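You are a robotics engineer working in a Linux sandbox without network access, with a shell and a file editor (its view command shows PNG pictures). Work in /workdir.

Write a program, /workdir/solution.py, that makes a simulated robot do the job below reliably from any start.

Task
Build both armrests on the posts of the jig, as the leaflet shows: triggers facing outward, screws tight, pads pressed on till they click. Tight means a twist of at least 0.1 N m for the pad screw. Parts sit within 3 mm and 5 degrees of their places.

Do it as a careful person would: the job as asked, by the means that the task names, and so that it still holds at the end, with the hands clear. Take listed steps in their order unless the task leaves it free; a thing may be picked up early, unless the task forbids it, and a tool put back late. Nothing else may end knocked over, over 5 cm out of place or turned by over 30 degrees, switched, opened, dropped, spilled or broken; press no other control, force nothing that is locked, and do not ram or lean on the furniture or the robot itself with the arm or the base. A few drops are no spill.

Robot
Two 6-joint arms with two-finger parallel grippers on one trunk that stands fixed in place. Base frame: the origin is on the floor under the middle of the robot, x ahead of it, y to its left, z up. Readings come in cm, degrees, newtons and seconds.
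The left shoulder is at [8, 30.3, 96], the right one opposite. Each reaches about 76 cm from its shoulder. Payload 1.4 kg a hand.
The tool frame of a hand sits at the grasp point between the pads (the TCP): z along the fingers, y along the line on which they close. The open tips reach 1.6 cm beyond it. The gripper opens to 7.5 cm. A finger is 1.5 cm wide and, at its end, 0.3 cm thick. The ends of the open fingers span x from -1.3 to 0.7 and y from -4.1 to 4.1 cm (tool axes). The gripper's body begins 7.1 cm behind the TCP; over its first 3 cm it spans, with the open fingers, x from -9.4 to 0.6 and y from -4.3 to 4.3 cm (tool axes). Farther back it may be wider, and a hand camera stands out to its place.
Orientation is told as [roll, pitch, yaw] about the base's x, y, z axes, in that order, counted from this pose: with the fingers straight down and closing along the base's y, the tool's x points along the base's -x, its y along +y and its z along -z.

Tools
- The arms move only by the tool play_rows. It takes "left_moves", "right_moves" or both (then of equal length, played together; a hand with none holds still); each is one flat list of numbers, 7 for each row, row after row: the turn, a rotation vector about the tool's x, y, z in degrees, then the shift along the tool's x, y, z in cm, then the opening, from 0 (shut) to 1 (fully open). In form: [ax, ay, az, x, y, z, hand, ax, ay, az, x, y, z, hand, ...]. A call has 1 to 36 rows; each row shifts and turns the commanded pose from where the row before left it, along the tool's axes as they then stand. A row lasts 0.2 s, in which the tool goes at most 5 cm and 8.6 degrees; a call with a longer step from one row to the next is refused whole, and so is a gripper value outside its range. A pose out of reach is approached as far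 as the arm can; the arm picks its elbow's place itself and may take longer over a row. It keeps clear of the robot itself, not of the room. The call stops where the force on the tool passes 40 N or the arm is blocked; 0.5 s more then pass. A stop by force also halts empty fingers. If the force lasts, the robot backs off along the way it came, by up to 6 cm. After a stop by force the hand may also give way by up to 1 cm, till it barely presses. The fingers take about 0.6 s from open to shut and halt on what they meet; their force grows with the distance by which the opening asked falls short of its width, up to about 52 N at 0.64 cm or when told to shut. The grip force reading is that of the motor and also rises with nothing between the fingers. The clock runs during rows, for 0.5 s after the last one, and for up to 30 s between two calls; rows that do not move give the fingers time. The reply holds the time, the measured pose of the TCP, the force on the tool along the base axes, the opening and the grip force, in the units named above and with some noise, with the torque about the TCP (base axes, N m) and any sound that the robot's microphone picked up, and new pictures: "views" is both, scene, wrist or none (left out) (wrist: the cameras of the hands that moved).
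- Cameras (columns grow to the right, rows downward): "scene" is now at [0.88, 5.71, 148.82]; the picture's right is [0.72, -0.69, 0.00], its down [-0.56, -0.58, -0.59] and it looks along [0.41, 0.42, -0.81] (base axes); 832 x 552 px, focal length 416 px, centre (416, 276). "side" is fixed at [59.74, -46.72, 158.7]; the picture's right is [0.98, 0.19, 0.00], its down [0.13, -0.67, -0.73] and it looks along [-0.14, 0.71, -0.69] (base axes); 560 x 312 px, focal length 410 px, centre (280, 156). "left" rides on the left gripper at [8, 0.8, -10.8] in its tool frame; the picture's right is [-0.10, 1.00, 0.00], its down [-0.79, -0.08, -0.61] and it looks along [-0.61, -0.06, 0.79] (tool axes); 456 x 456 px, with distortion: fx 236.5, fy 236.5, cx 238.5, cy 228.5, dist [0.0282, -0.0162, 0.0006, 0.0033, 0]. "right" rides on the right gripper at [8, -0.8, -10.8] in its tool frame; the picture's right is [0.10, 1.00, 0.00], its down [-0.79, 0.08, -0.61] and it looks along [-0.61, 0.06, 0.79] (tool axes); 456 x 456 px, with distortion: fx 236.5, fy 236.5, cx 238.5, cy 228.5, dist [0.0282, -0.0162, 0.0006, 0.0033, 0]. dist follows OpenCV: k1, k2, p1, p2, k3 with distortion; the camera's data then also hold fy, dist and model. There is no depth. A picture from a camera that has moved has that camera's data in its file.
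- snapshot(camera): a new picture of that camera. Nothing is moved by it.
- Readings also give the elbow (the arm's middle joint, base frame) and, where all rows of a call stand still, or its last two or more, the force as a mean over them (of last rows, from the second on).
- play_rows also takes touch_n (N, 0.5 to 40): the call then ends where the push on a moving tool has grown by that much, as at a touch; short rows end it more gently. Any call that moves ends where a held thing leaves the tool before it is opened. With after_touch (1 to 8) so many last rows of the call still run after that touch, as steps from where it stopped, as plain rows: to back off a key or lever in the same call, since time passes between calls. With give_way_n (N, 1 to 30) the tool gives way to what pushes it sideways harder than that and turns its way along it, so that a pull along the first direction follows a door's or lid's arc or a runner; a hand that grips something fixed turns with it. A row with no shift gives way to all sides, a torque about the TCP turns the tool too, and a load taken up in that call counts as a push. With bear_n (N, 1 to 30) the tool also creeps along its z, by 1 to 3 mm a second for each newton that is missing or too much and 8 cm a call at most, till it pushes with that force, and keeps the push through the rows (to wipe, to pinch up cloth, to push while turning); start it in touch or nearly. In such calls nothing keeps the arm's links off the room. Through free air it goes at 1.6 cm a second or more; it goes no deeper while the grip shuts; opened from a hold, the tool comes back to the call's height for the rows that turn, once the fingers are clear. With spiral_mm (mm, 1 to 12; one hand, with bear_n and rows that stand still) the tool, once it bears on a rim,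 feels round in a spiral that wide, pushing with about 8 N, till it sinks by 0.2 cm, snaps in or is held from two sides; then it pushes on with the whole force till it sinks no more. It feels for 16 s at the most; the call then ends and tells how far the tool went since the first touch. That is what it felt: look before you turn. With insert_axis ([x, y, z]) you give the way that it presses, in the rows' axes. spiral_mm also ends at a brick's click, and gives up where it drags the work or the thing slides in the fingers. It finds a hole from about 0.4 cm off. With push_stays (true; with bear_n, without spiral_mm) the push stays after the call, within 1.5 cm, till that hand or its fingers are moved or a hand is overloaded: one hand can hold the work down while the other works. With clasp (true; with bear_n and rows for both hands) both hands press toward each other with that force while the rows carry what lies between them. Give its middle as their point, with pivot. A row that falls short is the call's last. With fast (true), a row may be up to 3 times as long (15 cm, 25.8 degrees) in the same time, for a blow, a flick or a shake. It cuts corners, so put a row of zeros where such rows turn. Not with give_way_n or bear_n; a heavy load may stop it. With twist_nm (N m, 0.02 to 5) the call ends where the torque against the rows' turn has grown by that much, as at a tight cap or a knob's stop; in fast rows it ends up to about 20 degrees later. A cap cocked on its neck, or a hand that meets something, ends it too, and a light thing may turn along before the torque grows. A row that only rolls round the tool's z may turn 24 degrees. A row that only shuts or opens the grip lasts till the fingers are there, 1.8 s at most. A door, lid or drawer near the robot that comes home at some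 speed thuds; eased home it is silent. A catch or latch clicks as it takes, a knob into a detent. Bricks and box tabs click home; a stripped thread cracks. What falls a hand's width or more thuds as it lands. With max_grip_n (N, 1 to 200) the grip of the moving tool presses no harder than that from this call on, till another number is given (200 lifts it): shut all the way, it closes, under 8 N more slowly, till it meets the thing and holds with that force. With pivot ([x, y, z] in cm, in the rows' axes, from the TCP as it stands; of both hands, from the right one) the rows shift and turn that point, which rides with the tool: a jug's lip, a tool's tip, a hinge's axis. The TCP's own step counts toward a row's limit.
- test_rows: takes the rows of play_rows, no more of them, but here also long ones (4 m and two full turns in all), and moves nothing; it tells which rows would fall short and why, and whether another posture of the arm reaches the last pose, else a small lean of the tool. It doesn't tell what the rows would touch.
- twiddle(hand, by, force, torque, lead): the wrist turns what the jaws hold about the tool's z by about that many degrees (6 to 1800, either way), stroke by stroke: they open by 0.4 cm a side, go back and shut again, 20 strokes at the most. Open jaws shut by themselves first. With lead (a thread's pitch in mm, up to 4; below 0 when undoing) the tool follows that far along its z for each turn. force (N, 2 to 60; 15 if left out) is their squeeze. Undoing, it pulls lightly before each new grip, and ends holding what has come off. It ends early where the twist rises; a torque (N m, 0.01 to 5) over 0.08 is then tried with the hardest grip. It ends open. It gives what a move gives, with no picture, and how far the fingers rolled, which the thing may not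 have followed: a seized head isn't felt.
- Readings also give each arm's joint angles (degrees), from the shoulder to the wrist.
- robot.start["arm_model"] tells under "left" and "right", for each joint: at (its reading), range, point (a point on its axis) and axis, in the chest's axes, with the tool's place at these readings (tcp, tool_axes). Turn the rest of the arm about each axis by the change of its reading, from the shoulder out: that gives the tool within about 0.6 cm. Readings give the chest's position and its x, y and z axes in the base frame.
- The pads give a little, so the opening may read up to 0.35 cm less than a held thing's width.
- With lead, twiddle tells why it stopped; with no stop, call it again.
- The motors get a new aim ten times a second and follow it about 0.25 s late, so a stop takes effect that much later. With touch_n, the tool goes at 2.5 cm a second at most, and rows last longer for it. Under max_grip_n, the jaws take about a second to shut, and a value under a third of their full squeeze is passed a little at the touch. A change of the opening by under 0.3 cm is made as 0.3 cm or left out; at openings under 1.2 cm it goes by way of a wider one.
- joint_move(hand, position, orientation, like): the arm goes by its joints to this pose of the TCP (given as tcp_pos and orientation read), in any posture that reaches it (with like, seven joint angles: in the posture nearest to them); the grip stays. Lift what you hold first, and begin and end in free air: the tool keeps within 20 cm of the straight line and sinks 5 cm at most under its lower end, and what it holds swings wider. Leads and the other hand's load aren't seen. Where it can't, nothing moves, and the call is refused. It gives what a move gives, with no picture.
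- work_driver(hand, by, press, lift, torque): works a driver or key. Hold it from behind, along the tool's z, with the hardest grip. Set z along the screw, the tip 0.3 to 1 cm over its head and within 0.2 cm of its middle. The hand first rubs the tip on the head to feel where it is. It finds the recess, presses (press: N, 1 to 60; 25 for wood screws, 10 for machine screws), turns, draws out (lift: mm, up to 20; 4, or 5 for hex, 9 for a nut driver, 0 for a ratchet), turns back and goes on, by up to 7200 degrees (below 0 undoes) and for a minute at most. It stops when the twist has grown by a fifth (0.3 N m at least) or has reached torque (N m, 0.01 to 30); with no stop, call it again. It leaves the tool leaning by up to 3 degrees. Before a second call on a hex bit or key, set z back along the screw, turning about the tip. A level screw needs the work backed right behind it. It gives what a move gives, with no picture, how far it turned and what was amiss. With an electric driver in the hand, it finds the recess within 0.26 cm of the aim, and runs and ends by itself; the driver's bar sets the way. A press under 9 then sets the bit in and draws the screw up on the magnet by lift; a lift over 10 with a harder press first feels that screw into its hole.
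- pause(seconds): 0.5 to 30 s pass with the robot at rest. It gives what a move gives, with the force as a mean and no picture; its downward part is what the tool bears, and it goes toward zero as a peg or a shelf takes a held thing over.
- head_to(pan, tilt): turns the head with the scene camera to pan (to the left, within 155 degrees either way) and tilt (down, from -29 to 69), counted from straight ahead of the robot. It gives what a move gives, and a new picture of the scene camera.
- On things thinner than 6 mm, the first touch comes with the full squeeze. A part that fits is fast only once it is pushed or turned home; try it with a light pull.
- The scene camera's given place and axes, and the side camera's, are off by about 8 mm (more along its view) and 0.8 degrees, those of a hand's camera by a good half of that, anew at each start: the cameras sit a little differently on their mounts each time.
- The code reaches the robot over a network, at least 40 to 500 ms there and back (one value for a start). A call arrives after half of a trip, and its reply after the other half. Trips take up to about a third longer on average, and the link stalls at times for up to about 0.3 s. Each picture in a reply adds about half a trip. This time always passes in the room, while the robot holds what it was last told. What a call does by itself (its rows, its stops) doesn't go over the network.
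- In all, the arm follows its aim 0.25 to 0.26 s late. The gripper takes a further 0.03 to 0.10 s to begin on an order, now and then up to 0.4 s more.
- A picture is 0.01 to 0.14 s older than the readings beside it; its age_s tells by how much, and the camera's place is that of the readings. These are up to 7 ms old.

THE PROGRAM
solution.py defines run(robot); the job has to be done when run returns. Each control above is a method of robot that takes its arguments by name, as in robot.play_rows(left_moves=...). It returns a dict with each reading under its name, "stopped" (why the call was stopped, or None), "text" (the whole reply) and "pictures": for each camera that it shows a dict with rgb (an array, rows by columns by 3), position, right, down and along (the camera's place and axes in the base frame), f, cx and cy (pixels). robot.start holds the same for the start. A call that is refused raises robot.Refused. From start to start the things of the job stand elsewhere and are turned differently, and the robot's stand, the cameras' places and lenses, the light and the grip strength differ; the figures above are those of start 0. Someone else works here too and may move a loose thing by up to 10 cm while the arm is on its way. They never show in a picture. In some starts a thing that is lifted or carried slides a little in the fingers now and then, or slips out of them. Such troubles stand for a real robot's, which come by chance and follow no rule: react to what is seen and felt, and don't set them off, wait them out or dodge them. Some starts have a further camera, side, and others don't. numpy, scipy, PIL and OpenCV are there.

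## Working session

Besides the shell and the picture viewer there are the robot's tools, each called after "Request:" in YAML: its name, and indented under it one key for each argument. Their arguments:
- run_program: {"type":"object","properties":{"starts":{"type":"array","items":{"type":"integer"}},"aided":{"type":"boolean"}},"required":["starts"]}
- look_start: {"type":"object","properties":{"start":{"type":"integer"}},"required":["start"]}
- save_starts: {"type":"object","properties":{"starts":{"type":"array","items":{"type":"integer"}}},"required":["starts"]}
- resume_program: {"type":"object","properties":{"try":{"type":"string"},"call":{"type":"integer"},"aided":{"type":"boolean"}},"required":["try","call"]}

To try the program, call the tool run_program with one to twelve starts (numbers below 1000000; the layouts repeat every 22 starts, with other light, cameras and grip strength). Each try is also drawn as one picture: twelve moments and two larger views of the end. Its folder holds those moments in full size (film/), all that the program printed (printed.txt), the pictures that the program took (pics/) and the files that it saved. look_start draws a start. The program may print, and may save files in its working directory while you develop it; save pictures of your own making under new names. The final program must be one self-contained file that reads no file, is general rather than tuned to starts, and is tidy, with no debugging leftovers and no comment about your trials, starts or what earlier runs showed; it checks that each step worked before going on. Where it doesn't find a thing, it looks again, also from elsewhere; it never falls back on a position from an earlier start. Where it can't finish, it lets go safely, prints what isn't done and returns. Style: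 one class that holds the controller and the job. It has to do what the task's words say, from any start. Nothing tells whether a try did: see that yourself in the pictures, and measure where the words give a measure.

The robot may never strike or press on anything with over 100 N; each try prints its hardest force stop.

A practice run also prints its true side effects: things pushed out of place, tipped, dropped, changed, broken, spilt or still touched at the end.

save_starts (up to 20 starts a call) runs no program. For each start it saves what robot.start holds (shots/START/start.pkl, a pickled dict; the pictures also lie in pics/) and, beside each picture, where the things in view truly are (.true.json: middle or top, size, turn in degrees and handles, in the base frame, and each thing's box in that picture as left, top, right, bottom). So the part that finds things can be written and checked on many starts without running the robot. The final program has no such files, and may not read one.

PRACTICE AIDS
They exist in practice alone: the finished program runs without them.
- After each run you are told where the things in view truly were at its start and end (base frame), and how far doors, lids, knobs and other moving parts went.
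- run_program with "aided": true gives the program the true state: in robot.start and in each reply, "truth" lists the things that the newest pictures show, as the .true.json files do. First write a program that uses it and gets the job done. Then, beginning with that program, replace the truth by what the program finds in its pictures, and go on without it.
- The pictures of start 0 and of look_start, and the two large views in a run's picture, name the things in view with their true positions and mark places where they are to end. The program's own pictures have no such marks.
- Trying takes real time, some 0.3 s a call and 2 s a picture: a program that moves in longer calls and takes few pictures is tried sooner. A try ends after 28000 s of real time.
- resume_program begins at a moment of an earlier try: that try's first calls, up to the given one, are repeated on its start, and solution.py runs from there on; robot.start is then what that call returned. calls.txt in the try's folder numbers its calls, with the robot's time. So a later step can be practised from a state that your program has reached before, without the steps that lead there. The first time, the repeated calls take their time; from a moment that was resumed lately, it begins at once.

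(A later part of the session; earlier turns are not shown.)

```bash
cd /workdir; cat src/b2_models.py src/b3_vision.py src/b4_detect.py
```

```text
# ---------------------------------------------------------------- how things look: lists of convex pieces

def prism(x0, x1, y0, y1, z0, z1, corner=0.0, bevel=0.0):
    """Corners of a box with rounded upright edges and rounded rims."""
    arc = np.radians(np.linspace(0, 90, 6 if corner > 0.5 else 4 if corner else 1))
    rims = [(bevel * (1 - np.sin(a)), bevel * (1 - np.cos(a))) for a in np.radians([0, 30, 60, 90] if bevel else [0])]
    return np.array([[(x1 if sx > 0 else x0) - sx * (corner - (corner - inset) * np.cos(a)),
                      (y1 if sy > 0 else y0) - sy * (corner - (corner - inset) * np.sin(a)), z]
                     for rise, inset in rims for z in (z0 + rise, z1 - rise)
                     for sx in (1, -1) for sy in (1, -1) for a in arc])


def disc(x, y, z, radius):
    a = np.linspace(0, 2 * np.pi, 24, endpoint=False)
    return np.c_[x + radius * np.cos(a), y + radius * np.sin(a), np.full(24, z)]


def rod(x, y, z0, z1, radius, top_radius=None):
    return np.vstack([disc(x, y, z0, radius), disc(x, y, z1, top_radius or radius)])


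def piece(*corners, outline=True, solid=True):
    """A convex solid, or a flat mark on one. Solids hide what lies behind them."""
    points = np.vstack(corners)
    solid = solid and np.linalg.svd(points - points.mean(0), compute_uv=False)[2] > 1e-6
    planes = np.unique(ConvexHull(points).equations.round(4), axis=0) if solid else None
    centre = (points.min(0) + points.max(0)) / 2
    return Record(points=points, planes=planes, outline=outline, centre=centre, radius=norm(points - centre).max())


def slab(x0, x1, y0, y1, z0, z1, corner=0.0):
    """A box whose top face shows against its sides."""
    return [piece(prism(x0, x1, y0, y1, z0, z1, corner)), piece(prism(x0, x1, y0, y1, z1, z1, corner))]


def post_pieces(side):
    top = prism(-1.61, 1.61, 6.29, 7.71, 9.5, 9.5) * [1, side, 1]
    holes = [piece(disc(0, z, 7.92 * side, 0.22)[:, [0, 2, 1]]) for z in np.linspace(3.96, 8.38, 5)]
    return [piece(prism(-1.8, 1.8, 6.1, 7.91, 1.96, 9.04) * [1, side, 1], top), piece(top)] + holes


def column_pieces():
    walls = [(-1.89, 1.89, 1.22, 4.79, 6, 8.4), (1.13, 1.89, 0.74, 1.3, 6, 8.4), (-1.89, -1.13, -0.1, 1.3, 6, 8.4), (-1.89, 1.89, -0.1, 1.3, 6, 6.8)]
    return ([piece(prism(-1.5, 1.5, -2.39, 2.39, 0, 6, 0.2)), piece(prism(-1.89, 1.89, -4.79, 4.79, 6, 8.4), solid=False),
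             piece(prism(-1.13, 1.13, -1.22, 1.22, 8.4, 8.4)), piece(disc(0, 3.6, 8.4, 0.31)), piece(disc(0, -3.6, 8.4, 0.31))]
            + [piece(prism(*wall) * [1, side, 1], outline=False) for wall in walls for side in (1, -1)])


def finger_pieces():
    levels = [np.array([[0.61, 0, z], [0.61, thick, z], [back, inner, z], [back, inner + 0.26, z]])
              for z, thick, back, inner in [(1.47, 0.25, -0.43, 0), (1.14, 0.34, -0.8, 0), (-0.06, 0.55, -1.76, 0),
                                            (-1.26, 0.75, -2.87, 0.07), (-2.46, 1.23, -4.16, 0.19)]]
    return [piece(upper, lower, outline='rim') for upper, lower in zip(levels, levels[1:])]


PAD_TOP = prism(-2.77, 2.77, -10.01, 10.01, -1, PAD_HEIGHT, 1.79, 0.84)
SHINY = ('spring', 'screw')
MODELS = {
    'jig': (slab(-6, 6, -12.5, 12.5, 0.1, 1.35) + slab(-4, 4, -1.17, 1.17, 2.2, 2.65) + slab(-14.03, -11.02, -8, 8, 0, 1.55)
            + [piece(prism(-2.15, 2.15, -7.9, 7.9, 1.5, 1.96)), piece(prism(-5.73, -4.46, -2.27, 2.27, 1.5, 1.5))]
            + [piece(disc(x, y, 1.47, 0.39)) for x in (-4.8, 4.8) for y in (-11.32, 11.32)]
            + [piece(disc(x, 0, 2.65, 0.39)) for x in (-3.1, 3.1)]
            + [piece(disc(-12.52, y, 1.55, 0.28)) for y in (-5.4, -1.8, 1.8, 5.4)] + post_pieces(1) + post_pieces(-1)),
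    'column': column_pieces(),
    'trigger': slab(-2.43, -0.28, -1.19, 1.19, 0, 1.45) + [
        piece(prism(-0.28, 0.92, -0.68, 0.68, 0, 1.45)), piece(prism(0.92, 2.43, -1.18, 1.18, 0, 1.45, 0.25, 0.25)),
        piece(disc(-1.35, 0, 1.45, 0.65))],
    'spring': [piece(rod(0, 0, 0, 1.82, 0.59))],
    'plate': [piece(prism(-1.98, 1.98, -7, 7, 0, 0.2)), piece(prism(-1.98, -1.78, -7, 7, 0, 1.08)), piece(prism(1.78, 1.98, -7, 7, 0, 1.08)),
              piece(disc(0, 0, 0.2, 0.72)), piece(disc(0, 3.6, 0.2, 0.41)), piece(disc(0, -3.6, 0.2, 0.41))],
    'screw': [piece(rod(0, 0, 0, 0.32, 0.47), disc(0, 0, 0.44, 0.2), outline='rim'),
              piece(rod(0, 0, -1.25, 0, 0.245), disc(0, 0, -1.4, 0.13), outline='rim')],
    'pad': [piece(PAD_TOP[PAD_TOP[:, 2] > 1], prism(-2.77, 2.77, -10.01, 10.01, 0, 0, 1.79))],
    'driver': [piece(prism(-2.1, 2.1, -2.09, 2.09, 11.4, 22, 0.59, 0.56)), piece(rod(0, 0, 8.77, 9.58, 0.68, 1.45), disc(0, 0, 11.4, 1.45)),
               piece(rod(0, 0, 0.89, 8.8, 0.32), disc(0, 0, 0.04, 0.07)),
               piece(prism(-2.91, -1.2, -0.38, 0.38, 9.99, 10.85)), piece(prism(1.2, 2.08, -0.38, 0.38, 9.99, 10.85))],
    'holder': slab(-3.24, 3.7, -13.71, 5.22, 0, 7.04) + [piece(disc(0, 0, 7.04, 0.37)), piece(rod(0, -8.5, 7.5, 19.6, 1.5), outline=False)],
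    'block': [],
    'finger': finger_pieces(),
    'finger base': [piece(prism(-4.2, 0.7, 0, 1.3, -2.6, -2.6), prism(-7.4, 0.7, 0, 2.3, -4.6, -4.6), outline=False),
                    piece(prism(-9.6, 0.8, 0, 2.5, -6.4, -4.6), outline=False)],
    'palm': [piece(prism(-9.7, 0.9, -4.6, 4.6, -8.8, -5.2), outline=False), piece(rod(-4.4, 0, -20, -8.8, 3.2), outline=False)],
    'camera': [piece(prism(7, 10.4, -2.2, 2.2, -13.7, -10.3), outline=False), piece(prism(-2, 8, -1, 1, -12.7, -11.5), outline=False)],
    'upper arm': [piece(prism(-4.5, 4.5, -5.5, 5.5, -4, 31), outline=False)],
    'forearm': [piece(prism(-10, 0, -5, 5, -3, 8), prism(-9.5, -2.5, -4.5, 4.5, 8, 28), outline=False)],
    'wrist': [piece(prism(-4, 4, -4.5, 4.5, -3, 11), outline=False), piece(prism(-9.7, -4, -3, 3, 4.4, 10.4), outline=False)],
}


# ---------------------------------------------------------------- fitting models to pictures

def body(kind, pose, parent=None, sigma=None):
    """Something with a pose, given in its parent's frame; sigma says how far a fit may shift and turn it."""
    return Record(kind=kind, pose=pose, usual=pose, parent=parent, sigma=sigma, step=np.zeros(6), loose=False, sure=False, tries=0)


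def world(item):
    pose = item.pose @ from_step(item.step) if item.step.any() else item.pose
    return pose if item.parent is None else world(item.parent) @ pose


def lineage(item):
    return [] if item is None else [item] + lineage(item.parent)


def finger_bodies(hand, opening):
    return [body(kind, np.diag([1, side, 1, 1]) @ shift(y=opening / 2), hand) for kind in ('finger', 'finger base') for side in (1, -1)]


def picture_pose(picture):
    u, _, vt = np.linalg.svd(np.array([picture['right'], picture['down'], picture['along']], float).T)
    pose = shift(*picture['position'])
    pose[:3, :3] = u @ vt
    return pose


def against_mat(rgb):
    """Logarithms of red by green, blue by green and green, counted from the colour of the mat."""
    red, green, blue = np.moveaxis(np.log(rgb + 8), 2, 0)
    colour = np.dstack([red - green, blue - green, green])
    some = colour[::4, ::4].reshape(-1, 3)
    some = some[(abs(some - [-0.21, -0.12, 5]) < [0.14, 0.17, 0.9]).all(1)]
    if len(some) < 50:
        return colour - np.float32([-0.17, -0.15, 5])
    return colour - np.median(some[abs(some[:, 0] - np.percentile(some[:, 0], 35)) < 0.03], axis=0)


def make_view(picture, camera, robot_parts):
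    rgb = cv2.GaussianBlur(picture['rgb'].astype(np.float32), (0, 0), 0.6)
    grey = rgb.mean(2, keepdims=True)
    tint = (rgb[..., 0] - rgb[..., 1]) / (rgb[..., 0] + rgb[..., 1] + 25)
    return Record(rgb=rgb, image=2.5 * (rgb - grey) + 0.58 * grey, tint=tint, colour=against_mat(rgb),
                  camera=camera, robot_parts=robot_parts,
                  focal=np.array([picture['f'], picture.get('fy', picture['f'])]),
                  centre=np.array([picture['cx'], picture['cy']]), dist=np.array(picture.get('dist', np.zeros(5))))


def distort(view, xy):
    k, x, y = view.dist, xy[..., 0], xy[..., 1]
    r = np.minimum(x * x + y * y, 2.5)
    gain = 1 + r * (k[0] + r * (k[1] + r * k[4]))
    return np.stack([x * gain + 2 * k[2] * x * y + k[3] * (r + 2 * x * x), y * gain + k[2] * (r + 2 * y * y) + 2 * k[3] * x * y], -1)


def pixels(view, points):
    """Pixels of points that are given in the camera's frame."""
    return distort(view, points[..., :2] / np.maximum(points[..., 2:], 1e-3)) * view.focal + view.centre


def project(view, points):
    return pixels(view, apply(inv(world(view.camera)), points))


def on_plane(view, uv, height):
    """Where the rays through pixels meet a level plane."""
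    xy = seen = (np.asarray(uv, float) - view.centre) / view.focal
    for _ in range(4):
        xy = xy + seen - distort(view, xy)
    eye = world(view.camera)
    rays = xy @ eye[:3, :2].T + eye[:3, 2]
    return eye[:3, 3] + rays * (height - eye[2, 3]) / np.minimum(rays[..., 2:], -1e-3)


def hidden(points, eye, blockers):
    """Which points a solid piece hides from the eye; blockers are pairs of a body and a margin."""
    blocked = np.zeros(len(points), bool)
    for item, margin in blockers:
        frame = inv(world(item))
        start = apply(frame, points)
        ray = apply(frame, eye) - start
        length = norm(ray)
        ray /= length[:, None]
        for part in MODELS[item.kind]:
            if part.planes is not None:
                along = np.clip(((part.centre - start) * ray).sum(1), 0, length)
                near = np.nonzero(~blocked & (norm(start + ray * along[:, None] - part.centre) < part.radius + 0.3))[0]
                if len(near):
                    rate = ray[near] @ part.planes[:, :3].T + 1e-9
                    meet = (margin - part.planes[:, 3] - start[near] @ part.planes[:, :3].T) / rate
                    enter = np.where(rate < 0, meet, 0).max(1)
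                    leave = np.where(rate > 0, meet, np.inf).min(1)
                    blocked[near] = (leave > np.maximum(enter, 0.1)) & (enter < length[near])
    return blocked


def outline_points(view, item, others):
    """Points along the visible outlines of a body's pieces, with the outward normals in the picture."""
    eye, pose = world(view.camera), world(item)
    local = inv(eye) @ pose
    points, normals, sources, shadows = [np.zeros((0, 3))], [np.zeros((0, 2))], [np.zeros((0, 4))], []
    for index, part in enumerate(MODELS[item.kind]):
        corners = apply(local, part.points)
        if not part.outline or corners[:, 2].min() < 1.5:
            continue
        flat_corners = corners[:, :2] / corners[:, 2:] * view.focal
        ring = cv2.convexHull(flat_corners.astype(np.float32), returnPoints=False)[:, 0]
        ring = np.r_[ring, ring[0]]
        sides = np.diff(flat_corners[ring], axis=0)
        if part.outline == 'rim':
            shadows.append((index, flat_corners[ring[:-1]], unit(sides)[:, ::-1] * [1, -1]))
        ends = np.r_[0, np.cumsum(norm(sides))]
        if ends[-1] < 12:
            continue
        count = int(np.clip(ends[-1] / 3, 8, 6 * np.sqrt(ends[-1])))
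        at = (np.arange(count) + 0.5) * ends[-1] / count
        before, k, after = (np.searchsorted(ends, (at + d) % ends[-1], 'right') - 1 for d in (-1.2, 0, 1.2))
        smooth = (unit(sides[before]) * unit(sides[after])).sum(1) > 0.55
        share = ((at - ends[k]) / (ends[k + 1] - ends[k]))[:, None]
        points.append((part.points[ring[k]] * (1 - share) + part.points[ring[k + 1]] * share)[smooth])
        normals.append((unit(sides[k])[:, ::-1] * [1, -1])[smooth])
        sources.append(np.c_[np.full(count, index), ring[k], ring[k + 1], share][smooth])
    points, normals, sources = map(np.vstack, (points, normals, sources))
    seen = apply(local, points)
    uv = pixels(view, seen)
    keep = (uv > 2).all(1) & (uv < np.array(view.rgb.shape[1::-1]) - 3).all(1)
    outside = seen[:, :2] / seen[:, 2:] * view.focal + normals
    for _, corners, outward in shadows:
        keep &= ~np.isin(sources[:, 0], [index for index, *_ in shadows]) | (((outside[:, None] - corners) * outward).sum(2).max(1) > 0)
    blockers = [(other, -0.04) for other in others] + [(part, -0.04 if part is item else 0.1) for part in view.robot_parts]
    keep[keep] = ~hidden(apply(pose, points[keep]), eye[:3, 3], blockers)
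    return points[keep], normals[keep], uv[keep], sources[keep]


def edge_profiles(image, uv, normals, reach):
    """Edge strength along each normal, in steps of half a pixel from -reach to reach."""
    offsets = np.arange(-2 * reach - 1, 2 * reach + 2) / 2
    lines = uv[:, None] + normals[:, None] * offsets[:, None]
    across = normals[:, None, ::-1] * [1, -1]
    colours = sum(cv2.remap(image, (lines + side * across).astype(np.float32), None, cv2.INTER_LINEAR,
                            borderMode=cv2.BORDER_REPLICATE) for side in (-0.8, 0, 0.8)) / 3
    change = colours[:, 2:] - colours[:, :-2]
    return 4 * abs(change) if image.ndim == 2 else norm(change) / (colours.mean((1, 2))[:, None] + 30)


def edge_strength(view, item, uv, normals, reach):
    """Shiny things go by their tint where they lie on the mat, and elsewhere by their outermost edge."""
    if item.kind not in SHINY:
        return edge_profiles(view.image, uv, normals, reach)
    if world(item)[2, 3] < TABLE + 0.62 and item.loose:
        return edge_profiles(view.tint, uv, normals, reach)
    wide = edge_profiles(view.image, uv, normals, reach + 3)
    peaks = np.where((wide >= np.roll(wide, 1, 1)) & (wide >= np.roll(wide, -1, 1)), wide, 0)
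    outer = np.max([np.roll(peaks, -k, 1) for k in range(3, 7)], 0)
    return (wide * np.where(outer > np.maximum(0.05, 0.3 * wide), 0.15, 1))[:, 6:-6]


def find_edges(view, item, uv, normals, reach, slide):
    """Offsets along the normals to the nearest clear edges, and their weights. Slide lets the outline move as a whole first."""
    strength = edge_strength(view, item, uv, normals, reach + slide)
    offsets = np.arange(strength.shape[1]) / 2 - reach - slide
    clear = np.minimum(strength, 0.08 + 0.15 * strength)
    rows, expected = np.arange(len(uv)), np.zeros(len(uv))
    if slide:
        moves = np.array([m for m in itertools.product(np.arange(-slide, slide + 0.5), repeat=2) if np.hypot(*m) <= slide])
        scores = clear[rows, np.rint(2 * (moves @ normals.T + reach + slide)).astype(int)].mean(1)
        expected = normals @ moves[(scores * (1 - 0.1 * norm(moves) / slide)).argmax()]
    peak = (strength[:, 1:-1] >= strength[:, :-2]) & (strength[:, 1:-1] >= strength[:, 2:])
    distance = (offsets[1:-1] - expected[:, None]) / reach
    score = peak * clear[:, 1:-1] * np.exp(-1.4 * distance ** 2) * (abs(distance) <= 1)
    k = score.argmax(1) + 1
    a, b, c = strength[rows, k - 1], strength[rows, k], strength[rows, k + 1]
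    found = offsets[k] + 0.5 * np.clip((a - c) / (2 * (a - 2 * b + c) - 1e-9), -0.5, 0.5)
    return found, np.where(score.max(1) > 0, np.clip((b - 0.02) / 0.08, 0, 1), 0)


def edge_slopes(view, spots, normals):
    """For points on an outline, how many pixels it moves along its normal for each cm that the point moves."""
    eye = world(view.camera)
    seen = apply(inv(eye), spots)
    return np.c_[normals, -(normals * seen[:, :2]).sum(1) / seen[:, 2]] * view.focal[0] / seen[:, 2:] @ eye[:3, :3].T


def information(view, item, others):
    """How well a view tells the shifts and turns of a body, along the body's own axes."""
    points, normals, _, _ = outline_points(view, item, others)
    slopes = edge_slopes(view, apply(world(item), points), normals) @ world(item)[:3, :3]
    jacobian = np.c_[slopes, np.radians(np.cross(points, slopes))]
    jacobian -= jacobian.sum(0) / (len(points) + 6)
    return jacobian.T @ jacobian / (0.4 + len(points) / 100)


def step_slopes(view, item, points, normals, free):
    """For points on a body's outline, how many pixels it moves along its normal with each step of the free bodies."""
    spots = apply(world(item), points)
    slope, columns = edge_slopes(view, spots, normals), [np.zeros((len(spots), 0))]
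    for b in free:
        sign, frame = (b in lineage(item)) - (b in lineage(view.camera)), world(b)
        columns += [sign * slope @ frame[:3, :3], sign * np.radians(np.cross(spots - frame[:3, 3], slope)) @ frame[:3, :3]]
    return np.hstack(columns)


def search(sightings, others, free, spread=2.0, reach=16, count=120):
    """Let the outlines snap to edges from many first guesses at the free bodies' steps, and keep the best outcome."""
    sigma, slopes, profiles, shares = np.concatenate([b.sigma for b in free]), [], [], []
    for view, item in sightings:
        points, normals, uv, _ = outline_points(view, item, others)
        if len(uv):
            slopes.append(step_slopes(view, item, points, normals, free) * sigma)
            profiles.append(edge_strength(view, item, uv, normals, reach))
            shares.append(np.full(len(uv), 1 / np.sqrt(1 + len(uv) / 50)))
    if not slopes:
        return
    slopes, strength, shares = np.vstack(slopes), np.vstack(profiles), np.concatenate(shares)
    peaks = (strength >= np.roll(strength, 1, 1)) * (strength >= np.roll(strength, -1, 1)) * np.clip((strength - 0.02) / 0.08, 0, 0.85 + strength)
    offsets, rows = np.arange(strength.shape[1]) / 2 - reach, np.arange(len(slopes))
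    steps = np.random.default_rng(0).normal(size=(count, len(sigma))) * np.linspace(0, 1.5 * spread, count)[:, None]
    for width in (5, 4, 3, 2, 2, 1.5, 1.5):
        lures = peaks[:, None] * np.float32(np.exp(-1.4 * ((offsets - offsets[:, None]) / width) ** 2))
        at = np.rint(2 * (steps @ slopes.T + reach)).astype(int).clip(0, len(offsets) - 1)
        found, weights = offsets[lures.argmax(2)[rows, at]], lures.max(2)[rows, at] * shares
        scores = weights.sum(1) - 5 * np.log(1 + (steps ** 2).sum(1) / 5)
        weighted = slopes.T * weights[:, None]
        steps = np.linalg.solve(weighted @ slopes + np.eye(len(sigma)) / spread, weighted @ found[..., None])[..., 0]
    for b, step in zip(free, (steps[scores.argmax()] * sigma).reshape(-1, 6)):
        b.step = b.step + step


def fit(sightings, others, reaches=(4, 3, 2, 2), slide=0):
    """Move the free bodies till the outlines of each (view, body) pair lie on edges. Leaves each one's covariance.

    Returns for each pair how many outline points are in view and the share of them that lies on an edge."""
    free = []
    for view, item in sightings:
        free += [b for b in lineage(view.camera) + lineage(item) if b.sigma is not None and b not in free]
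    prior = np.concatenate([np.broadcast_to(b.sigma, 6) for b in free] + [np.zeros(0)]) ** -2.0
    for stage, reach in enumerate(reaches):
        measured = []
        for view, item in sightings:
            points, normals, uv, _ = outline_points(view, item, others)
            found, weights = find_edges(view, item, uv, normals, reach, slide * (stage == 0)) if len(uv) else (np.zeros(0),) * 2
            measured.append((points, normals, (uv * normals).sum(1) + found, weights))
        for repeat in range(3):
            normal_matrix = np.diag(prior)
            pull = prior * np.concatenate([b.step for b in free] + [np.zeros(0)])
            results = []
            for (view, item), (points, normals, targets, weights) in zip(sightings, measured):
                miss = (project(view, apply(world(item), points)) * normals).sum(1) - targets
                jacobian = step_slopes(view, item, points, normals, free)
                scale = 0.25 * reach + (slide if stage == repeat == 0 else 0)
                w = weights / (1 + (miss / scale) ** 2) / 0.6 ** 2
                # Blur and glare widen or narrow a whole outline a little; that says nothing of its distance.
                swell = w @ jacobian / (w.sum() + 0.25 ** -2)
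                normal_matrix += jacobian.T @ (jacobian * w[:, None]) - np.outer(w @ jacobian, swell)
                pull += jacobian.T @ (w * miss) - swell * (w @ miss)
                results.append((len(miss), ((abs(miss) < 1) * (weights > 0.15)).sum() / max(len(miss), 1)))
            covariance = np.linalg.inv(normal_matrix)
            for k, (b, change) in enumerate(zip(free, (covariance @ pull).reshape(-1, 6))):
                b.step = b.step - change
                b.covariance = covariance[6 * k:6 * k + 6, 6 * k:6 * k + 6]
    return np.array(results)


def accept(item):
    """Take a fitted step over into a body's pose."""
    item.pose, item.step = item.pose @ from_step(item.step), np.zeros(6)



# ---------------------------------------------------------------- finding loose parts

# Colour against the mat, its spread, and the cell size (cm) at which a part is searched for.
LOOKS = {
    'pad': ([0.16, 0.13, -1.15], [0.05, 0.06, 0.4], 0.5),
    'column': ([0.16, 0.13, -0.95], [0.05, 0.06, 0.5], 0.4),
    'plate': ([0.21, -0.1, 0.05], [0.045, 0.08, 0.55], 0.3),
    'trigger': ([0.72, -0.43, -0.5], [0.17, 0.22, 0.6], 0.2),
    'screw': ([0.21, -0.14, -0.2], [0.06, 0.07, 0.7], 0.1),
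    'spring': ([0.15, 0.06, -0.3], [0.05, 0.06, 0.9], 0.1),
}
YELLOW = -0.5


def likeness(colour, kind):
    """How much of each colour is that of a part; small parts are seen blended with the mat."""
    mean, spread = np.float32(LOOKS[kind][:2])
    share = np.clip(colour[..., :1] / mean[0], 0, 1) if kind in SHINY else np.float32([1])
    return share[..., 0] / (1 + (((colour - share * mean) / spread) ** 2).sum(-1) ** 2 / 25)


def silhouettes(view, items, margin):
    mask = np.zeros(view.rgb.shape[:2], np.uint8)
    for item in items:
        local = inv(world(view.camera)) @ world(item)
        for part in MODELS[item.kind]:
            corners = apply(local, part.points)
            if corners[:, 2].min() > 1:
                cv2.fillConvexPoly(mask, cv2.convexHull(pixels(view, corners).round().astype(np.int32)), 1)
    return cv2.dilate(mask, np.ones((2 * margin + 1,) * 2))


def stencil(kind, pose, eye, middle, cell, half):
    """Weights that favour a part's silhouette, as the eye sees it on a level plane, and those of a band round it."""
    mask = np.zeros((2 * half + 1,) * 2, np.uint8)
    for part in MODELS[kind]:
        rays = apply(pose, part.points) - eye
        corners = (eye + rays * (middle[2] - eye[2]) / np.minimum(rays[:, 2:], -1) - middle)[:, :2] / cell + half
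        cv2.fillConvexPoly(mask, cv2.convexHull((16 * corners).round().astype(np.int32)), 1, shift=4)
    band = cv2.dilate(mask, cv2.getStructuringElement(cv2.MORPH_ELLIPSE, (9, 9))) - cv2.dilate(mask, np.ones((3, 3)))
    return np.float32(mask / mask.sum()), np.float32(band / max(band.sum(), 1))


def detect(view, kind, known, centre, reach, count, rests=1):
    """The likeliest poses of a kind of part on the table near a place, as (score, pose), best first."""
    cell, eye = LOOKS[kind][2], world(view.camera)[:3, 3]
    corners = np.vstack([part.points for part in MODELS[kind]])
    size = np.ptp(corners, axis=0)
    height = TABLE + (0.4 if kind == 'screw' else size[2] / 2)
    half = int(0.75 * size.max() / cell) + 6
    steps = np.arange(-int(reach / cell) - 2 * half, int(reach / cell) + 2 * half + 1) * cell
    spots = np.dstack([*np.meshgrid(centre[0] + steps, centre[1] + steps), np.full((len(steps),) * 2, height)])
    uv = project(view, spots.reshape(-1, 3)).reshape(len(steps), -1, 2).astype(np.float32)
    covered = silhouettes(view, known + view.robot_parts, 2) > 0
    alike = likeness(view.colour, kind)
    busy = np.maximum(alike, (0.9 if kind in SHINY else 0.5) * np.clip(view.colour[..., 0] / 0.15, 0, 1))
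    busy *= np.clip((view.colour[..., 1] - YELLOW) / 0.2, 0, 1) if kind in SHINY else 1
    alike, busy = (cv2.remap(np.float32(np.where(covered, 0.15, layer)), uv, None, cv2.INTER_LINEAR, borderValue=0.15)
                   for layer in (alike, busy))
    width = np.sqrt(size.min() * size.max()) / cell
    blobs = cv2.GaussianBlur(alike, (0, 0), 0.3 * width) - cv2.GaussianBlur(busy, (0, 0), 0.9 * width)
    blobs[norm(spots[..., :2] - centre[:2]) > reach] = 0

    def match(at, rest, yaw, slack):
        window = tuple(slice(k - half - slack, k + half + slack + 1) for k in at)
        inside, band = stencil(kind, flat(*spots[at][:2], yaw) @ rest, eye, spots[at], cell, half)
        scores = cv2.matchTemplate(alike[window], inside, cv2.TM_CCORR) - cv2.matchTemplate(busy[window], band, cv2.TM_CCORR)
        _, score, _, place = cv2.minMaxLoc(scores)
        return score, (at[0] + place[1] - slack, at[1] + place[0] - slack), rest, yaw

    found = []
    for _ in range(count):
        seed = np.unravel_index(blobs.argmax(), blobs.shape)
        if blobs[seed] < 0.06:
            break
        best = max((match(seed, rest, yaw, half // 2) for rest, period in RESTS[kind][:rests] for yaw in range(0, period, 12)), key=first)
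        for turn in (6, 3, 2):
            best = max((match(best[1], best[2], best[3] + k * turn, half // 6) for k in (-2, -1, 0, 1, 2)), key=first)
        found.append((best[0], flat(*spots[best[1]][:2], best[3]) @ best[2]))
        blobs[norm(spots - spots[seed]) < 0.6 * size.min() + 0.3] = 0
        blobs[(abs(apply(inv(found[-1][1]), spots)[..., :2]) < size[:2] / 2 + 0.2 * size.max() + 0.4).all(-1)
              & (norm(spots[..., :2] - found[-1][1][:2, 3]) < size.max())] = 0
    found.sort(key=first, reverse=True)
    return [(score, pose) for k, (score, pose) in enumerate(found)
            if all(norm(pose[:2, 3] - better[:2, 3]) > 0.8 * size.min() + 0.3 for _, better in found[:k])]


def loosened(kind, pose, sigma, pivot=None, parent=None):
    """A body that a fit may shift and turn about a pivot."""
    pivot = pose if pivot is None else pivot
    return body(kind, inv(pivot) @ pose, body('block', pivot, parent, sigma))


def resting(kind, pose, spread=0.6, turn=6):
    """A body that may slide and turn on the table."""
    part = loosened(kind, pose, [spread, spread, 0.04, 0.15, 0.15, turn], shift(*pose[:3, 3]))
    part.loose = True
    return part


def brightness(view, pose, points):
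    uv = project(view, apply(pose, points)).astype(np.float32)
    return cv2.remap(view.colour[..., 2], uv[None], None, cv2.INTER_LINEAR, borderMode=cv2.BORDER_REPLICATE)[0]


def turned_right(view, kind, pose):
    """Of a pose and its half turn, the one in which a column's slot or a trigger's cup lies where the picture has it."""
    def evidence(option):
        if kind == 'column':
            gap, wall = ([[x, y, 8.4] for x in (1.35, 1.5, 1.65) for y in ys] for ys in (np.linspace(-0.5, 0.5, 5), (-2, -1.6, 1.6, 2)))
        else:
            gap, wall = disc(-1.35, 0, 1.45, 0.35), disc(-1.35, 0, 1.45, 0.9)
        return abs(brightness(view, option, gap) - np.median(brightness(view, option, wall))).mean()

    return max(pose, pose @ rot(Z, 180), key=evidence) if kind in ('column', 'trigger') else pose


def recognise(view, kind, pose, known):
    """Fit a part's outline from a rough pose; returns the pose, and the share of the outline that lies on edges."""
    part = resting(kind, turned_right(view, kind, pose), turn=20 if kind == 'screw' else 6)
    seen, share = fit([(view, part)], known + [part], (3, 3, 2, 2) if kind in SHINY else (6, 5, 4, 3, 2, 2), 3)[0]
    return turned_right(view, kind, world(part)), share * (seen > 10)


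def in_view(view, points, others, margin=0.5):
    uv = project(view, points)
    inside = (uv > 30).all(1) & (uv < np.array(view.rgb.shape[1::-1]) - 30).all(1)
    return inside & ~hidden(points, world(view.camera)[:3, 3], [(item, margin) for item in others + view.robot_parts])


def clutter(view, plate, others):
    """How strongly something stands out against the floor of a plate, and where along the plate that is."""
    x, y = np.meshgrid(np.arange(-1.6, 1.65, 0.1), np.arange(-6.8, 6.85, 0.1))
    floor = np.c_[x.ravel(), y.ravel(), np.full(x.size, 0.2)]
    grey = brightness(view, plate.pose, floor).reshape(x.shape)
    plain = np.minimum(np.hypot(x, y) - 0.72, np.hypot(x, abs(y) - 3.6) - 0.41) > 0.25
    plain &= in_view(view, apply(plate.pose, floor), others, 0.3).reshape(x.shape)
    odd = plain * np.minimum(abs(grey - median_filter(grey, (55, 1), mode='mirror')), 0.5)
    odd = cv2.GaussianBlur(odd, (0, 0), 3.5, borderType=cv2.BORDER_CONSTANT)
    return odd.max(), y.ravel()[odd.argmax()]


def patches(view, mask, least, height):
    """For each patch of at least so many pixels in a mask, where its rays meet a level plane."""
    _, labels, stats, _ = cv2.connectedComponentsWithStats(mask.astype(np.uint8))
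    return [on_plane(view, np.argwhere(labels == k)[:, ::-1], height) for k in np.nonzero(stats[1:, 4] >= least)[0] + 1]


def zone(pose, *boxes):
    """Room that the arms keep out of."""
    item = body('block', pose)
    item.boxes = boxes
    return item
```

```bash
cd /workdir; cat src/c_motion.py src/e_plan.py
```

```text
class ArmrestBuilder:
    def __init__(self, robot):
        self.robot = robot
        self.random = np.random.default_rng(0)
        self.reply = robot.start
        self.things, self.sounds, self.posts, self.doubtful = [], [], [], []
        self.driver, self.counted, self.setbacks, self.last_seen = None, False, 0, np.zeros(3)
        self.arms = {name: Record(name=name, side=side, nominal=Record(side=side, base=shift(6, 30 * side, 96)),
                                  base=shift(6, 30 * side, 96), offset=np.zeros(6), backlash=BACKLASH,
                                  slack=np.zeros(6), load=np.zeros(6), friction=np.ones(6), read=None, held=None, grip=None,
                                  opening=min(robot.start[name + '_opening'], FULL_OPENING))
                     for name, side in SIDES.items()}
        self.take_readings(robot.start)
        for arm in self.arms.values():
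            arm.aim, arm.usual_base = arm.read.copy(), arm.base
            arm.lens = make_view(robot.start['pictures'][arm.name], None, [])
            arm.mount = arm.given_mount = inv(arm.read_pose) @ picture_pose(robot.start['pictures'][arm.name])

    # ------------------------------------------------------------ readings

    def call(self, control, **arguments):
        reply = getattr(self.robot, control)(**arguments)
        if 'left_tcp_pos' in reply:
            self.take_readings(reply)
        self.sounds += [line for line in reply['text'].split('\n') if line.startswith('heard')]
        return reply

    def take_readings(self, reply):
        self.reply = reply
        for arm in self.arms.values():
            roll, pitch, yaw = reply[arm.name + '_orientation']
            arm.read_pose = shift(*reply[arm.name + '_tcp_pos']) @ rot(Z, yaw) @ rot(Y, pitch) @ rot(X, roll) @ FINGERS_DOWN
            coarse = np.delete(reply[arm.name + '_joint angles'], 2)
            weights = np.array([6, 6, 6, 1, 1, 1])
            misses = to_step(inv(forward(arm.nominal, coarse + NUDGES)) @ arm.read_pose) * weights
            slope = (misses[0] - misses[1:]).T / NUDGES.max()
            read = coarse + np.linalg.solve(slope.T @ slope + np.eye(6), slope.T @ misses[0])
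            if arm.read is not None:
                arm.slack = np.clip(arm.slack - (read - arm.read), -arm.backlash, arm.backlash)
            arm.read = read
            arm.width = reply[arm.name + '_opening']
            if arm.held:
                arm.held.pose = self.tool(arm) @ arm.grip

    def joints(self, arm):
        return arm.read + arm.offset + arm.slack

    def tool(self, arm):
        return forward(arm, self.joints(arm))

    def other(self, arm):
        return self.arms['right' if arm.name == 'left' else 'left']

    # ------------------------------------------------------------ collisions

    def obstacles(self, ignore=()):
        frames, halves = [], []
        for thing in self.things:
            if not any(thing is t for t in ignore):
                for box in np.reshape(getattr(thing, 'boxes', None) or BOXES[thing.kind], (-1, 3, 2)):
                    frames.append(inv(thing.pose @ shift(*box.mean(1))))
                    halves.append((box[:, 1] - box[:, 0]) / 2)
        return frames, halves

    def body(self, arm, q, opening):
        """Spheres on the hand, and spheres on the links of the arm."""
        poses = link_poses(arm, q)
        links = np.concatenate([place_beads(pose, spheres) for pose, spheres in zip(poses, ARM)], -2)
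        return place_beads(poses[3], hand_beads(opening)), links

    def clearance(self, arm, q, opening=None, ignore=(), table=True, load=True, partner=True, spare=0):
        """Gap between the arm at joint angles q (..., 6) and everything else; spare is given up of the allowance round its bulky parts."""
        hand, links = self.body(arm, q, arm.width if opening is None else opening)
        if arm.held and load:
            hand = np.concatenate([hand, place_beads(forward(arm, q) @ arm.grip, box_beads(BOXES[arm.held.kind]))], -2)
        spheres = np.concatenate([hand, links], -2)
        spheres[..., 3] = np.maximum(spheres[..., 3] - spare, 0)
        gap = box_gap(spheres, *self.obstacles([arm.held, *ignore]))
        bulky = spheres if table else spheres[..., 2 * len(FINGER):2 * len(FINGER) + len(PALM), :]
        gap = np.minimum(gap, (bulky[..., 2] - bulky[..., 3]).min(-1) - TABLE)
        commanded = place_beads(forward(arm.nominal, q - arm.offset), BULK)
        gap = np.minimum(gap, box_gap(commanded, *TRUNK))
        if partner:
            gap = np.minimum(gap, self.apart(arm, q, self.joints(self.other(arm))))
        return gap

    def apart(self, arm, q, other_q):
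        """Gap between the arm at joint angles q (..., 6) and the other arm at other_q."""
        ours, theirs = self.outline(arm, q)[..., None, :], self.outline(self.other(arm), other_q)
        return (norm(ours[..., :3] - theirs[:, :3]) - ours[..., 3] - theirs[:, 3]).min((-1, -2))

    def outline(self, arm, q):
        """A few large spheres round a whole arm, to keep the two arms apart."""
        poses = link_poses(arm, q)
        hand = np.array([[0, 0, 0, 3], [-1.5, 0, -3.5, 4.5], [-2, 0, -7, 6], [-7, 0, -7, 6], [-4.4, 0, -13, 4.5],
                         [3, 0, -12, 2.5], [8.7, 0, -12, 3]])
        return np.concatenate([place_beads(pose, spheres) for pose, spheres in zip(poses, ARM + [hand])], -2)

    def headroom(self):
        """How high over the table the hands travel: above any loose part, wherever it may have been put."""
        return 4.0 if self.posts and not self.open_seats('column') else 9.7

    # ------------------------------------------------------------ moving

    def play(self, arm, aims, hold=0, **options):
        """Send commanded joint angles to the arm as rows; returns the last reply."""
        rows, last = [], arm.aim
        for aim in np.clip(aims, *(LIMITS + [-2.6, 2.6]).T):
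            for count in itertools.count(1):
                poses = forward(arm.nominal, np.linspace(last, aim, count + 1))
                steps = to_step(inv(poses[:-1]) @ poses[1:])
                if norm(steps[:, :3]).max() < 4.8 and norm(steps[:, 3:]).max() < 8.4:
                    break
            rows += [[*step[3:], *step[:3]] for step in steps]
            last = aim
        rows += [[0] * 6] * hold
        for first in range(0, len(rows), 36):
            moves = [float(v) for row in rows[first:first + 36] for v in (*row, arm.opening / FULL_OPENING)]
            extra = {k: v for k, v in options.items() if k != 'views' or first + 36 >= len(rows)}
            reply = self.call('play_rows', **{arm.name + '_moves': moves}, **extra)
            if reply['stopped'] or 'out of reach' in reply['text']:
                arm.aim, arm.load = arm.read.copy(), np.zeros(6)
                reply['stopped'] = reply['stopped'] or 'out of reach'
                if 'left the tool' in reply['stopped'] and arm.held:
                    self.lose(arm)
                return reply
        arm.aim = np.array(last)
        return reply

    def lose(self, arm):
        thing, arm.held = arm.held, None
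        if thing is self.driver:
            thing.pose = self.holder.pose @ DRIVER_STOWED
        else:
            self.forget(thing)
        raise Trouble('the %s is not in the fingers' % thing.kind)

    def lead(self, arm, q, push=None):
        """How far the command has to lie beyond the joints to bear what is held, and for a push: a point of the tool and its force."""
        torques = joint_torques(arm, q, *push) if push else np.zeros(6)
        if arm.held:
            part = PARTS[arm.held.kind]
            torques += joint_torques(arm, q, apply(arm.grip, part.middle), [0, 0, part.weight])
        return torques / STIFFNESS

    def bear(self, arm, q, point, force):
        """With the joints at q, push down at a point of the tool. The push lasts till the next move."""
        arm.load = self.lead(arm, q, (point, [0, 0, -force]))
        return self.play(arm, [q - arm.offset + arm.load])

    def lean(self, arm, goal, point, force, rows=5, stay=5):
        """Ease toward a tool pose against whatever is touched, with a force at a point of the tool and a slight tremor."""
        q = inverse(arm, goal)
        if joint_room(q) < -3:
            raise Trouble('a pose is out of reach')
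        arm.load = self.lead(arm, q, (point, force))
        aims = np.linspace(arm.aim, q - arm.offset + arm.load, rows + 1)
        aims = [*aims[1:], *[aims[-1]] * stay]
        sizes = ([0.75] * len(aims) + TREMOR)[-len(aims):]
        return self.play(arm, [aim + (-1) ** k * sizes[k] * WRIST for k, aim in enumerate(aims)])

    def drive(self, arm, path, learn=0.8, shake=True, push=None, widen=0.5, **options):
        """Move through true joint angles. The large joints are led by their friction; a slight tremor frees the wrist of its own."""
        aims, last, way, shaken = [], self.joints(arm), np.zeros(6), WRIST & shake
        rest = arm.read + np.clip(arm.aim - arm.load - arm.read, -0.5, 0.5)
        for q in path:
            moving = (abs(q - last) > 0.03) | shaken
            way, last = np.where(moving, np.copysign(1, q - last), way), np.where(moving, q, last)
            arm.load = self.lead(arm, last, push)
            friction = arm.friction * (FRICTION_PLAY + FRICTION_BY_REACH * norm((forward(arm, last) - arm.base)[:2, 3]))
            slack_aim = np.where(way == 0, rest, last - arm.offset + way * arm.backlash) + arm.load
            aims.append(slack_aim + way * friction * ~shaken)
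        aims += [aims[-1]] * 2 + [slack_aim] * (len(TREMOR) - 3 if shake else 1)
        sizes = [0.75] * (len(aims) - len(TREMOR)) + TREMOR
        reply = self.play(arm, [aim + (-1) ** k * sizes[k] * shaken for k, aim in enumerate(aims)], **options)
        if reply['stopped']:
            # The sag under the driver's weight can pass for a blocked arm.
            if not (arm.held is self.driver is not None and 'blocked;' in reply['stopped'] and abs(last - self.joints(arm)).max() < 8):
                raise Trouble('the %s arm was stopped: %s' % (arm.name, reply['stopped']))
            if self.play(arm, [slack_aim])['stopped']:
                learn = 0
        arm.last_move = Record(way=way, goal=last, friction=friction)
        self.learn(arm, learn, widen)

    def learn(self, arm, share=0.8, widen=0.5):
        """Make up for a share of the last move's miss from now on; widen is the part of it that is put down to friction."""
        move = arm.last_move
        short = share * move.way * (move.goal - self.joints(arm))
        wider = np.clip(arm.friction * (1 + widen * ~WRIST * short / move.friction), 0.7, 1.4) / arm.friction
        arm.friction = arm.friction * wider
        arm.aim = arm.aim - move.way * (short - (wider - 1) * move.friction)

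    def line_joints(self, arm, goal, start=None, step=1.0):
        start = self.tool(arm) if start is None else start
        turn = to_step(inv(start) @ goal)
        count = int(1 + max(norm(turn[:3]) / step, norm(turn[3:]) / (3 * step)))
        return inverse(arm, np.array([start @ from_step(turn * k / count) for k in range(1, count + 1)]))

    def line(self, arm, goal, step=1.0, **options):
        path = self.line_joints(arm, goal, step=step)
        if joint_room(path).min() < -3:
            raise Trouble('a straight move is out of reach')
        self.drive(arm, path, **options)

    def route(self, arm, goal, attempts=150, margin=2.5):
        """Joint angles of a free way to goal, if need be from two trees that grow toward each other; None if none is found."""
        start = self.joints(arm)
        opening = max(arm.opening, arm.width)
        ends, headroom = self.clearance(arm, np.array([start, goal]), opening), self.headroom()

        def free(a, b):
            q = np.linspace(a, b, int(2 + abs(b - a) @ [0.8, 0.8, 0.6, 0.3, 0.25, 0.15] / 1.5))
            tools = forward(arm, np.vstack([q, start, goal]))
            heights, ways = altitude(tools), tools[:-2, None, :3, 3] - tools[-2:, :3, 3]
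            floor = (heights[-2:] - 2.5 / margin + 0.3 * margin * norm(ways[..., :2])).min(1)
            need = (ends - 0.25 / margin + 0.1 * margin * norm(ways)).min(1)
            return (heights[:-2] >= np.minimum(floor, headroom)).all() and (self.clearance(arm, q, opening) >= np.minimum(need, margin)).all()

        def ladder(q):
            ways, tool = [[q]], forward(arm, q)
            rungs = [inverse(arm, shift(z=headroom + 1 - altitude(tool)) @ tool)] * int(altitude(tool) < headroom)
            for shoulder, elbow in ((q[1] - 6, q[2] - 2), (q[1] - 12, q[2] + 2), (q[1] - 22, q[2] + 10), PARKED[1:3]):
                rungs.append(np.clip([q[0], shoulder, elbow, q[1:4].sum() - shoulder - elbow - 3, *q[4:]], *LIMITS.T))
            for rung in rungs:
                if joint_room(rung) >= 0 and free(ways[-1][-1], rung):
                    ways.append(ways[-1] + [rung])
            return ways

        def shortened(way):
            k = 0
            while k < len(way) - 2:
                if free(way[k], way[k + 2]):
                    del way[k + 1]
                else:
                    k += 1
            return way[1:]

        if free(start, goal):
            return [goal]
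        trees = [ladder(start), ladder(goal)]
        for k in range(max(map(len, trees))):
            near, far = (tree[min(k, len(tree) - 1)] for tree in trees)
            if k and free(near[-1], far[-1]):
                return shortened(near + far[::-1])
        for attempt in range(attempts):
            near, far = trees[attempt % 2], trees[1 - attempt % 2]
            wish = start + (goal - start) * self.random.random() + self.random.normal([0, -10, 0, 0, 0, 0], [15, 20, 20, 25, 20, 30])
            branch = min(near, key=lambda way: norm(way[-1] - wish))
            node = branch[-1] + (wish - branch[-1]) * min(1, self.random.uniform(8, 45) / norm(wish - branch[-1]))
            if joint_room(node) > 0 and free(branch[-1], node):
                near.append(branch + [node])
                facing = min(far, key=lambda way: norm(way[-1] - node))
                if free(node, facing[-1]):
                    return shortened((near[-1] + facing[::-1])[::-1 if attempt % 2 else 1])
        return None

    def travel(self, arm, goal, **options):
        """Go through free air to joint angles or to a tool pose."""
        arm.base = arm.usual_base
        goal = inverse(arm, goal) if goal.ndim == 2 else goal
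        if joint_room(goal) < -3:
            raise Trouble('a pose is out of reach')
        if not self.other(arm).held and self.apart(arm, goal, self.joints(self.other(arm))) < 3.5 - 2 * (not arm.held):
            self.park(self.other(arm))
        way = self.route(arm, goal)
        if way is None:
            way = self.route(arm, goal, 150, 1.5) or self.route(arm, goal, 300, 0.6)
            if way is None:
                raise Trouble('no free way for the %s arm' % arm.name)
            self.note('NARROW', arm.name, self.joints(arm), goal)
            corners = [self.joints(arm)] + way
            way = [q for a, b in zip(corners, way) for q in np.linspace(a, b, int(2 + norm(b - a) / 3))[1:]]
        before = way[-2] if len(way) > 1 else self.joints(arm)
        ease = goal + (before - goal) * min(1, 2 / (norm(before - goal) + 1e-6))
        self.drive(arm, way[:-1] + [ease, goal], learn=1, shake=False, widen=0, **options)

    def shoulder_arc(self, arm, point):
        """The way that a point of the tool goes for each degree of the shoulder joint."""
        spots = apply(forward(arm, self.joints(arm) + NUDGES[[0, 2]]), point)
        return (spots[1] - spots[0]) / NUDGES.max()

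    def settle(self, arm, goal, point, low, high, tolerance=0.05, tries=10, turn=1.2):
        """Hold a point of the tool between two heights over its place at the goal pose, so that the shoulder joint alone lowers it there."""
        arc = self.shoulder_arc(arm, point)
        wanted = apply(goal, point) + (low + high) / 2 * arc / arc[2]
        tolerances = np.array([tolerance, tolerance, (high - low) / 2, 1.2, 1.2, turn])

        def error(q):
            pose = forward(arm, q)
            miss = wanted - apply(pose, point)
            lean = Rotation.from_matrix(goal[:3, :3] @ pose[:3, :3].T).as_rotvec(degrees=True)
            return np.r_[miss[:2] - miss[2] * arc[:2] / arc[2], miss[2], lean] / tolerances

        for _ in range(tries):
            q = self.joints(arm)
            miss = error(q)
            self.note('  settle', miss * tolerances, q)
            if abs(miss).max() < 1:
                return True
            slope = np.array([miss - error(q + nudge) for nudge in NUDGES[1:]]).T / NUDGES.max()
            for large in ([], [0], [2], [0, 2], [1], [0, 1], [1, 2], [0, 1, 2]):
                used, change = large + [3, 4, 5], np.zeros(6)
                change[used] = np.linalg.solve(slope[:, used].T @ slope[:, used] + 0.05 * np.eye(len(used)), slope[:, used].T @ miss)
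                if abs(miss - slope @ change).max() < (0.5 if large else 0.9):
                    break
            self.drive(arm, [q + change])
        return abs(error(self.joints(arm))).max() < 1

    def dip(self, arm, point, depth):
        """Lower a point of the tool with the shoulder joint alone; returns how far it went."""
        before, turn = apply(self.tool(arm), point)[2], -depth / self.shoulder_arc(arm, point)[2]
        self.drive(arm, self.joints(arm) + np.outer([0.33, 0.67, 1], [0, turn, 0, 0, 0, 0]), learn=0, shake=False)
        return before - apply(self.tool(arm), point)[2]

    def probe(self, arm, point, depth, clear):
        """Lower a point of the tool by depth, or till it rests on something and the wrist yields. The first part of the way is clear."""
        sunk, extra, wrist = 0, 0, arm.read[3:5]
        for _ in range(7):
            sunk += self.dip(arm, point, depth - sunk + extra)
            yielded = abs(arm.read[3:5] - wrist).max()
            self.note('  probe', depth, sunk, extra, arm.read[3:5] - wrist, arm.friction[1])
            if yielded > (0.22 if sunk > clear else 0.5):
                return
            if extra == 0 and not clear < sunk < depth:
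                self.learn(arm)
            else:
                extra += 0.2
            if sunk > depth - 0.1 or extra > 0.9:
                return

    def scrub(self, arm, point, centre, radius):
        """Rub a point of the tool lightly round a place, with the shoulder and the wrist alone, so that it drops into any hole there."""
        q, used, count = self.joints(arm), [1, 3, 4], np.arange(25)
        places = apply(forward(arm, q + NUDGES), point)
        spiral = radius * np.minimum(count / 16, 6 - count / 4) * np.exp(0.25j * np.pi * count)
        spots = np.c_[centre[0] + spiral.real, centre[1] + spiral.imag, np.full(len(count), places[0, 2] - 0.1)]
        path = np.tile(q, (len(count), 1))
        path[:, used] += np.linalg.solve((places[1:] - places[0])[used].T / NUDGES.max(), (spots - places[0]).T).T
        self.drive(arm, path, learn=0, shake=False, push=(point, [0, 0, -1.2]))

    def hoist(self, arm, point, height):
        for _ in range(5):
            if height > 0.12:
                height += self.dip(arm, point, -height)
                self.learn(arm)

    def jaws(self, arm, opening, force=200, **options):
        """Open or shut the fingers with the joints at rest."""
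        arm.opening = float(np.clip(opening, 0, FULL_OPENING))
        return self.play(arm, [arm.aim], hold=2, max_grip_n=force, **options)


    # ------------------------------------------------------------ choosing grasps

    def grasp_costs(self, arm, thing, tools, openings, rise):
        """The cost of each tool pose at a thing, to be reached from rise above; infinite where it is impossible."""
        low, high = inverse(arm, tools), inverse(arm, shift(z=rise) @ tools)
        room = np.minimum(joint_room(low), joint_room(high))
        costs = np.full(room.shape, np.inf)
        for opening in np.unique(openings):
            chosen = np.argwhere((room > 0) & (np.asarray(openings) == opening))
            for k in range(0, len(chosen), 150):
                at = tuple(chosen[k:k + 150].T)
                gap = self.clearance(arm, low[at], opening, [thing], table=False, load=False, partner=False)
                bare, tight = gap.copy(), abs(gap + 0.18) <= 0.3
                if tight.any():
                    bare[tight] = self.clearance(arm, low[at][tight], opening, [thing], table=False, load=False, partner=False, spare=0.6)
                tips = apply(tools[at], FINGER[:, :3])[..., 2].min(-1) - TABLE
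                tilt = np.degrees(np.arccos(-tools[at][:, 2, 2]))
                cost = (0.08 * np.maximum(12 - room[at], 0) + 1.5 * np.maximum(0.9 - gap, 0) + 8 * np.maximum(0.12 - gap, 0)
                        + 0.04 * np.maximum(62 - high[at][:, 2], 0) + 0.02 * np.maximum(tilt - 25, 0) + 0.003 * abs(low[at][:, 5]))
                costs[at] = np.where((bare > 0.12) & (tips > 0.03), cost, np.inf)
        return costs

    def pick_costs(self, thing, grasps):
        """The cost of taking a thing from where it lies, for each arm (rows) and grasp (columns)."""
        tools = thing.pose @ np.array([grasp.approach for grasp in grasps])
        level = np.where(abs(tools[:, 2, 1]) < 0.1, [grasp.cost for grasp in grasps], np.inf)
        return np.array([level + self.grasp_costs(arm, thing, tools, [grasp.opening for grasp in grasps], 3.5) for arm in self.arms.values()])

    def put_costs(self, arm, thing, poses, grasps, rise, release=False):
        """The cost of holding a thing at each pose (rows) with each grasp (columns)."""
        tools = shift(z=[release * grasp.release for grasp in grasps]) @ (np.array(poses)[:, None] @ [grasp.pose for grasp in grasps])
        return self.grasp_costs(arm, thing, tools, [grasp.width + 0.9 for grasp in grasps], rise)

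    def best_pose(self, arm, poses, rise):
        """The index of the pose to which the arm best brings what it holds."""
        costs = self.put_costs(arm, arm.held, poses, [grasp(inv(arm.grip), arm.width)], rise)[:, 0]
        if not np.isfinite(costs.min()):
            raise Trouble('the %s cannot be brought to a place' % arm.held.kind)
        return costs.argmin()

    def staging_poses(self, thing):
        """Poses on free parts of the table where a thing can be put down to be gripped anew."""
        rest = RESTS[thing.kind][0][0]
        yaws = np.arange(0, 360, 15 if thing.kind == 'screw' else 30)
        spheres, boxes = box_beads(BOXES[thing.kind]), self.obstacles([thing])
        spots = []
        for x, y in itertools.product(np.arange(-32, -4, 4), np.arange(-28, 29, 4)):
            spot = apply(self.jig.pose, [x, y, 0])
            poses = flat(spot[0], spot[1], yaws) @ rest
            gaps = box_gap(place_beads(poses, spheres), *boxes)
            if spot[0] > 26 and (x < -16 or abs(y) > 20) and gaps.max() > 2.5:
                spots.append((min(gaps.mean(), 6), spot, poses[gaps > 2.5]))
        chosen = []
        for _, spot, poses in sorted(spots, key=first, reverse=True):
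            if all(norm(spot - taken) > 7 for taken, _ in chosen):
                chosen.append((spot, poses))
        if not chosen:
            raise Trouble('there is no room to put a %s down' % thing.kind)
        return np.concatenate([poses for _, poses in chosen])

    def choose_move(self, thing, seats, direct=True):
        """The first carry of the cheapest way to one of the seats: arm, grasp, and the seat or a pose on the table."""
        grasps, arms = GRASPS[thing.kind], list(self.arms.values())
        pairs = list(itertools.product(arms, grasps))

        def table(poses, *rise):
            return np.hstack([self.put_costs(arm, thing, poses, grasps, *rise) for arm in arms])

        targets = [seat.host.pose @ seat.offset for seat in seats]
        picks, puts = self.pick_costs(thing, grasps).ravel(), 2 * table(targets, PARTS[thing.kind].entry + 1.5, True)
        picks += self.random.uniform(0, min(0.6 * self.setbacks, 2), len(picks))
        options = picks + puts + (0 if direct else np.inf)
        if not options.min() < puts.min() + 3:
            stages = self.staging_poses(thing)
            staged = table(stages, 3.5)
            again = staged + [grasp.cost for _, grasp in pairs]
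            onward = (again + puts.min(0)).min(1)
            onward = np.minimum(onward, 3 + (again + (staged + onward[:, None]).min(0)).min(1))
            if picks.min() > 1.2:
                rough = list(twisted_grasps(thing))
                costs = self.pick_costs(thing, rough)
                best = [np.unravel_index(k, costs.shape) for k in np.argsort(costs.ravel())[:12]]
                pairs += [(arms[a], rough[g]) for a, g in best]
                picks = np.r_[picks, [costs[at] + 0.5 for at in best]]
                staged = np.hstack([staged] + [self.put_costs(arms[a], thing, stages, [rough[g]], 3.5) for a, g in best])
                options = np.pad(options, ((0, 0), (0, len(best))), constant_values=np.inf)
            options = np.vstack([options, picks + staged + onward[:, None] + 3])
            targets += list(stages)
        if not np.isfinite(options.min()):
            raise Trouble('no grasp brings the %s to its place' % thing.kind)
        row, column = np.unravel_index(options.argmin(), options.shape)
        return Record(arm=pairs[column][0], grasp=pairs[column][1], target=targets[row],
                      seat=seats[row] if row < len(seats) else None, cost=options.min())
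```

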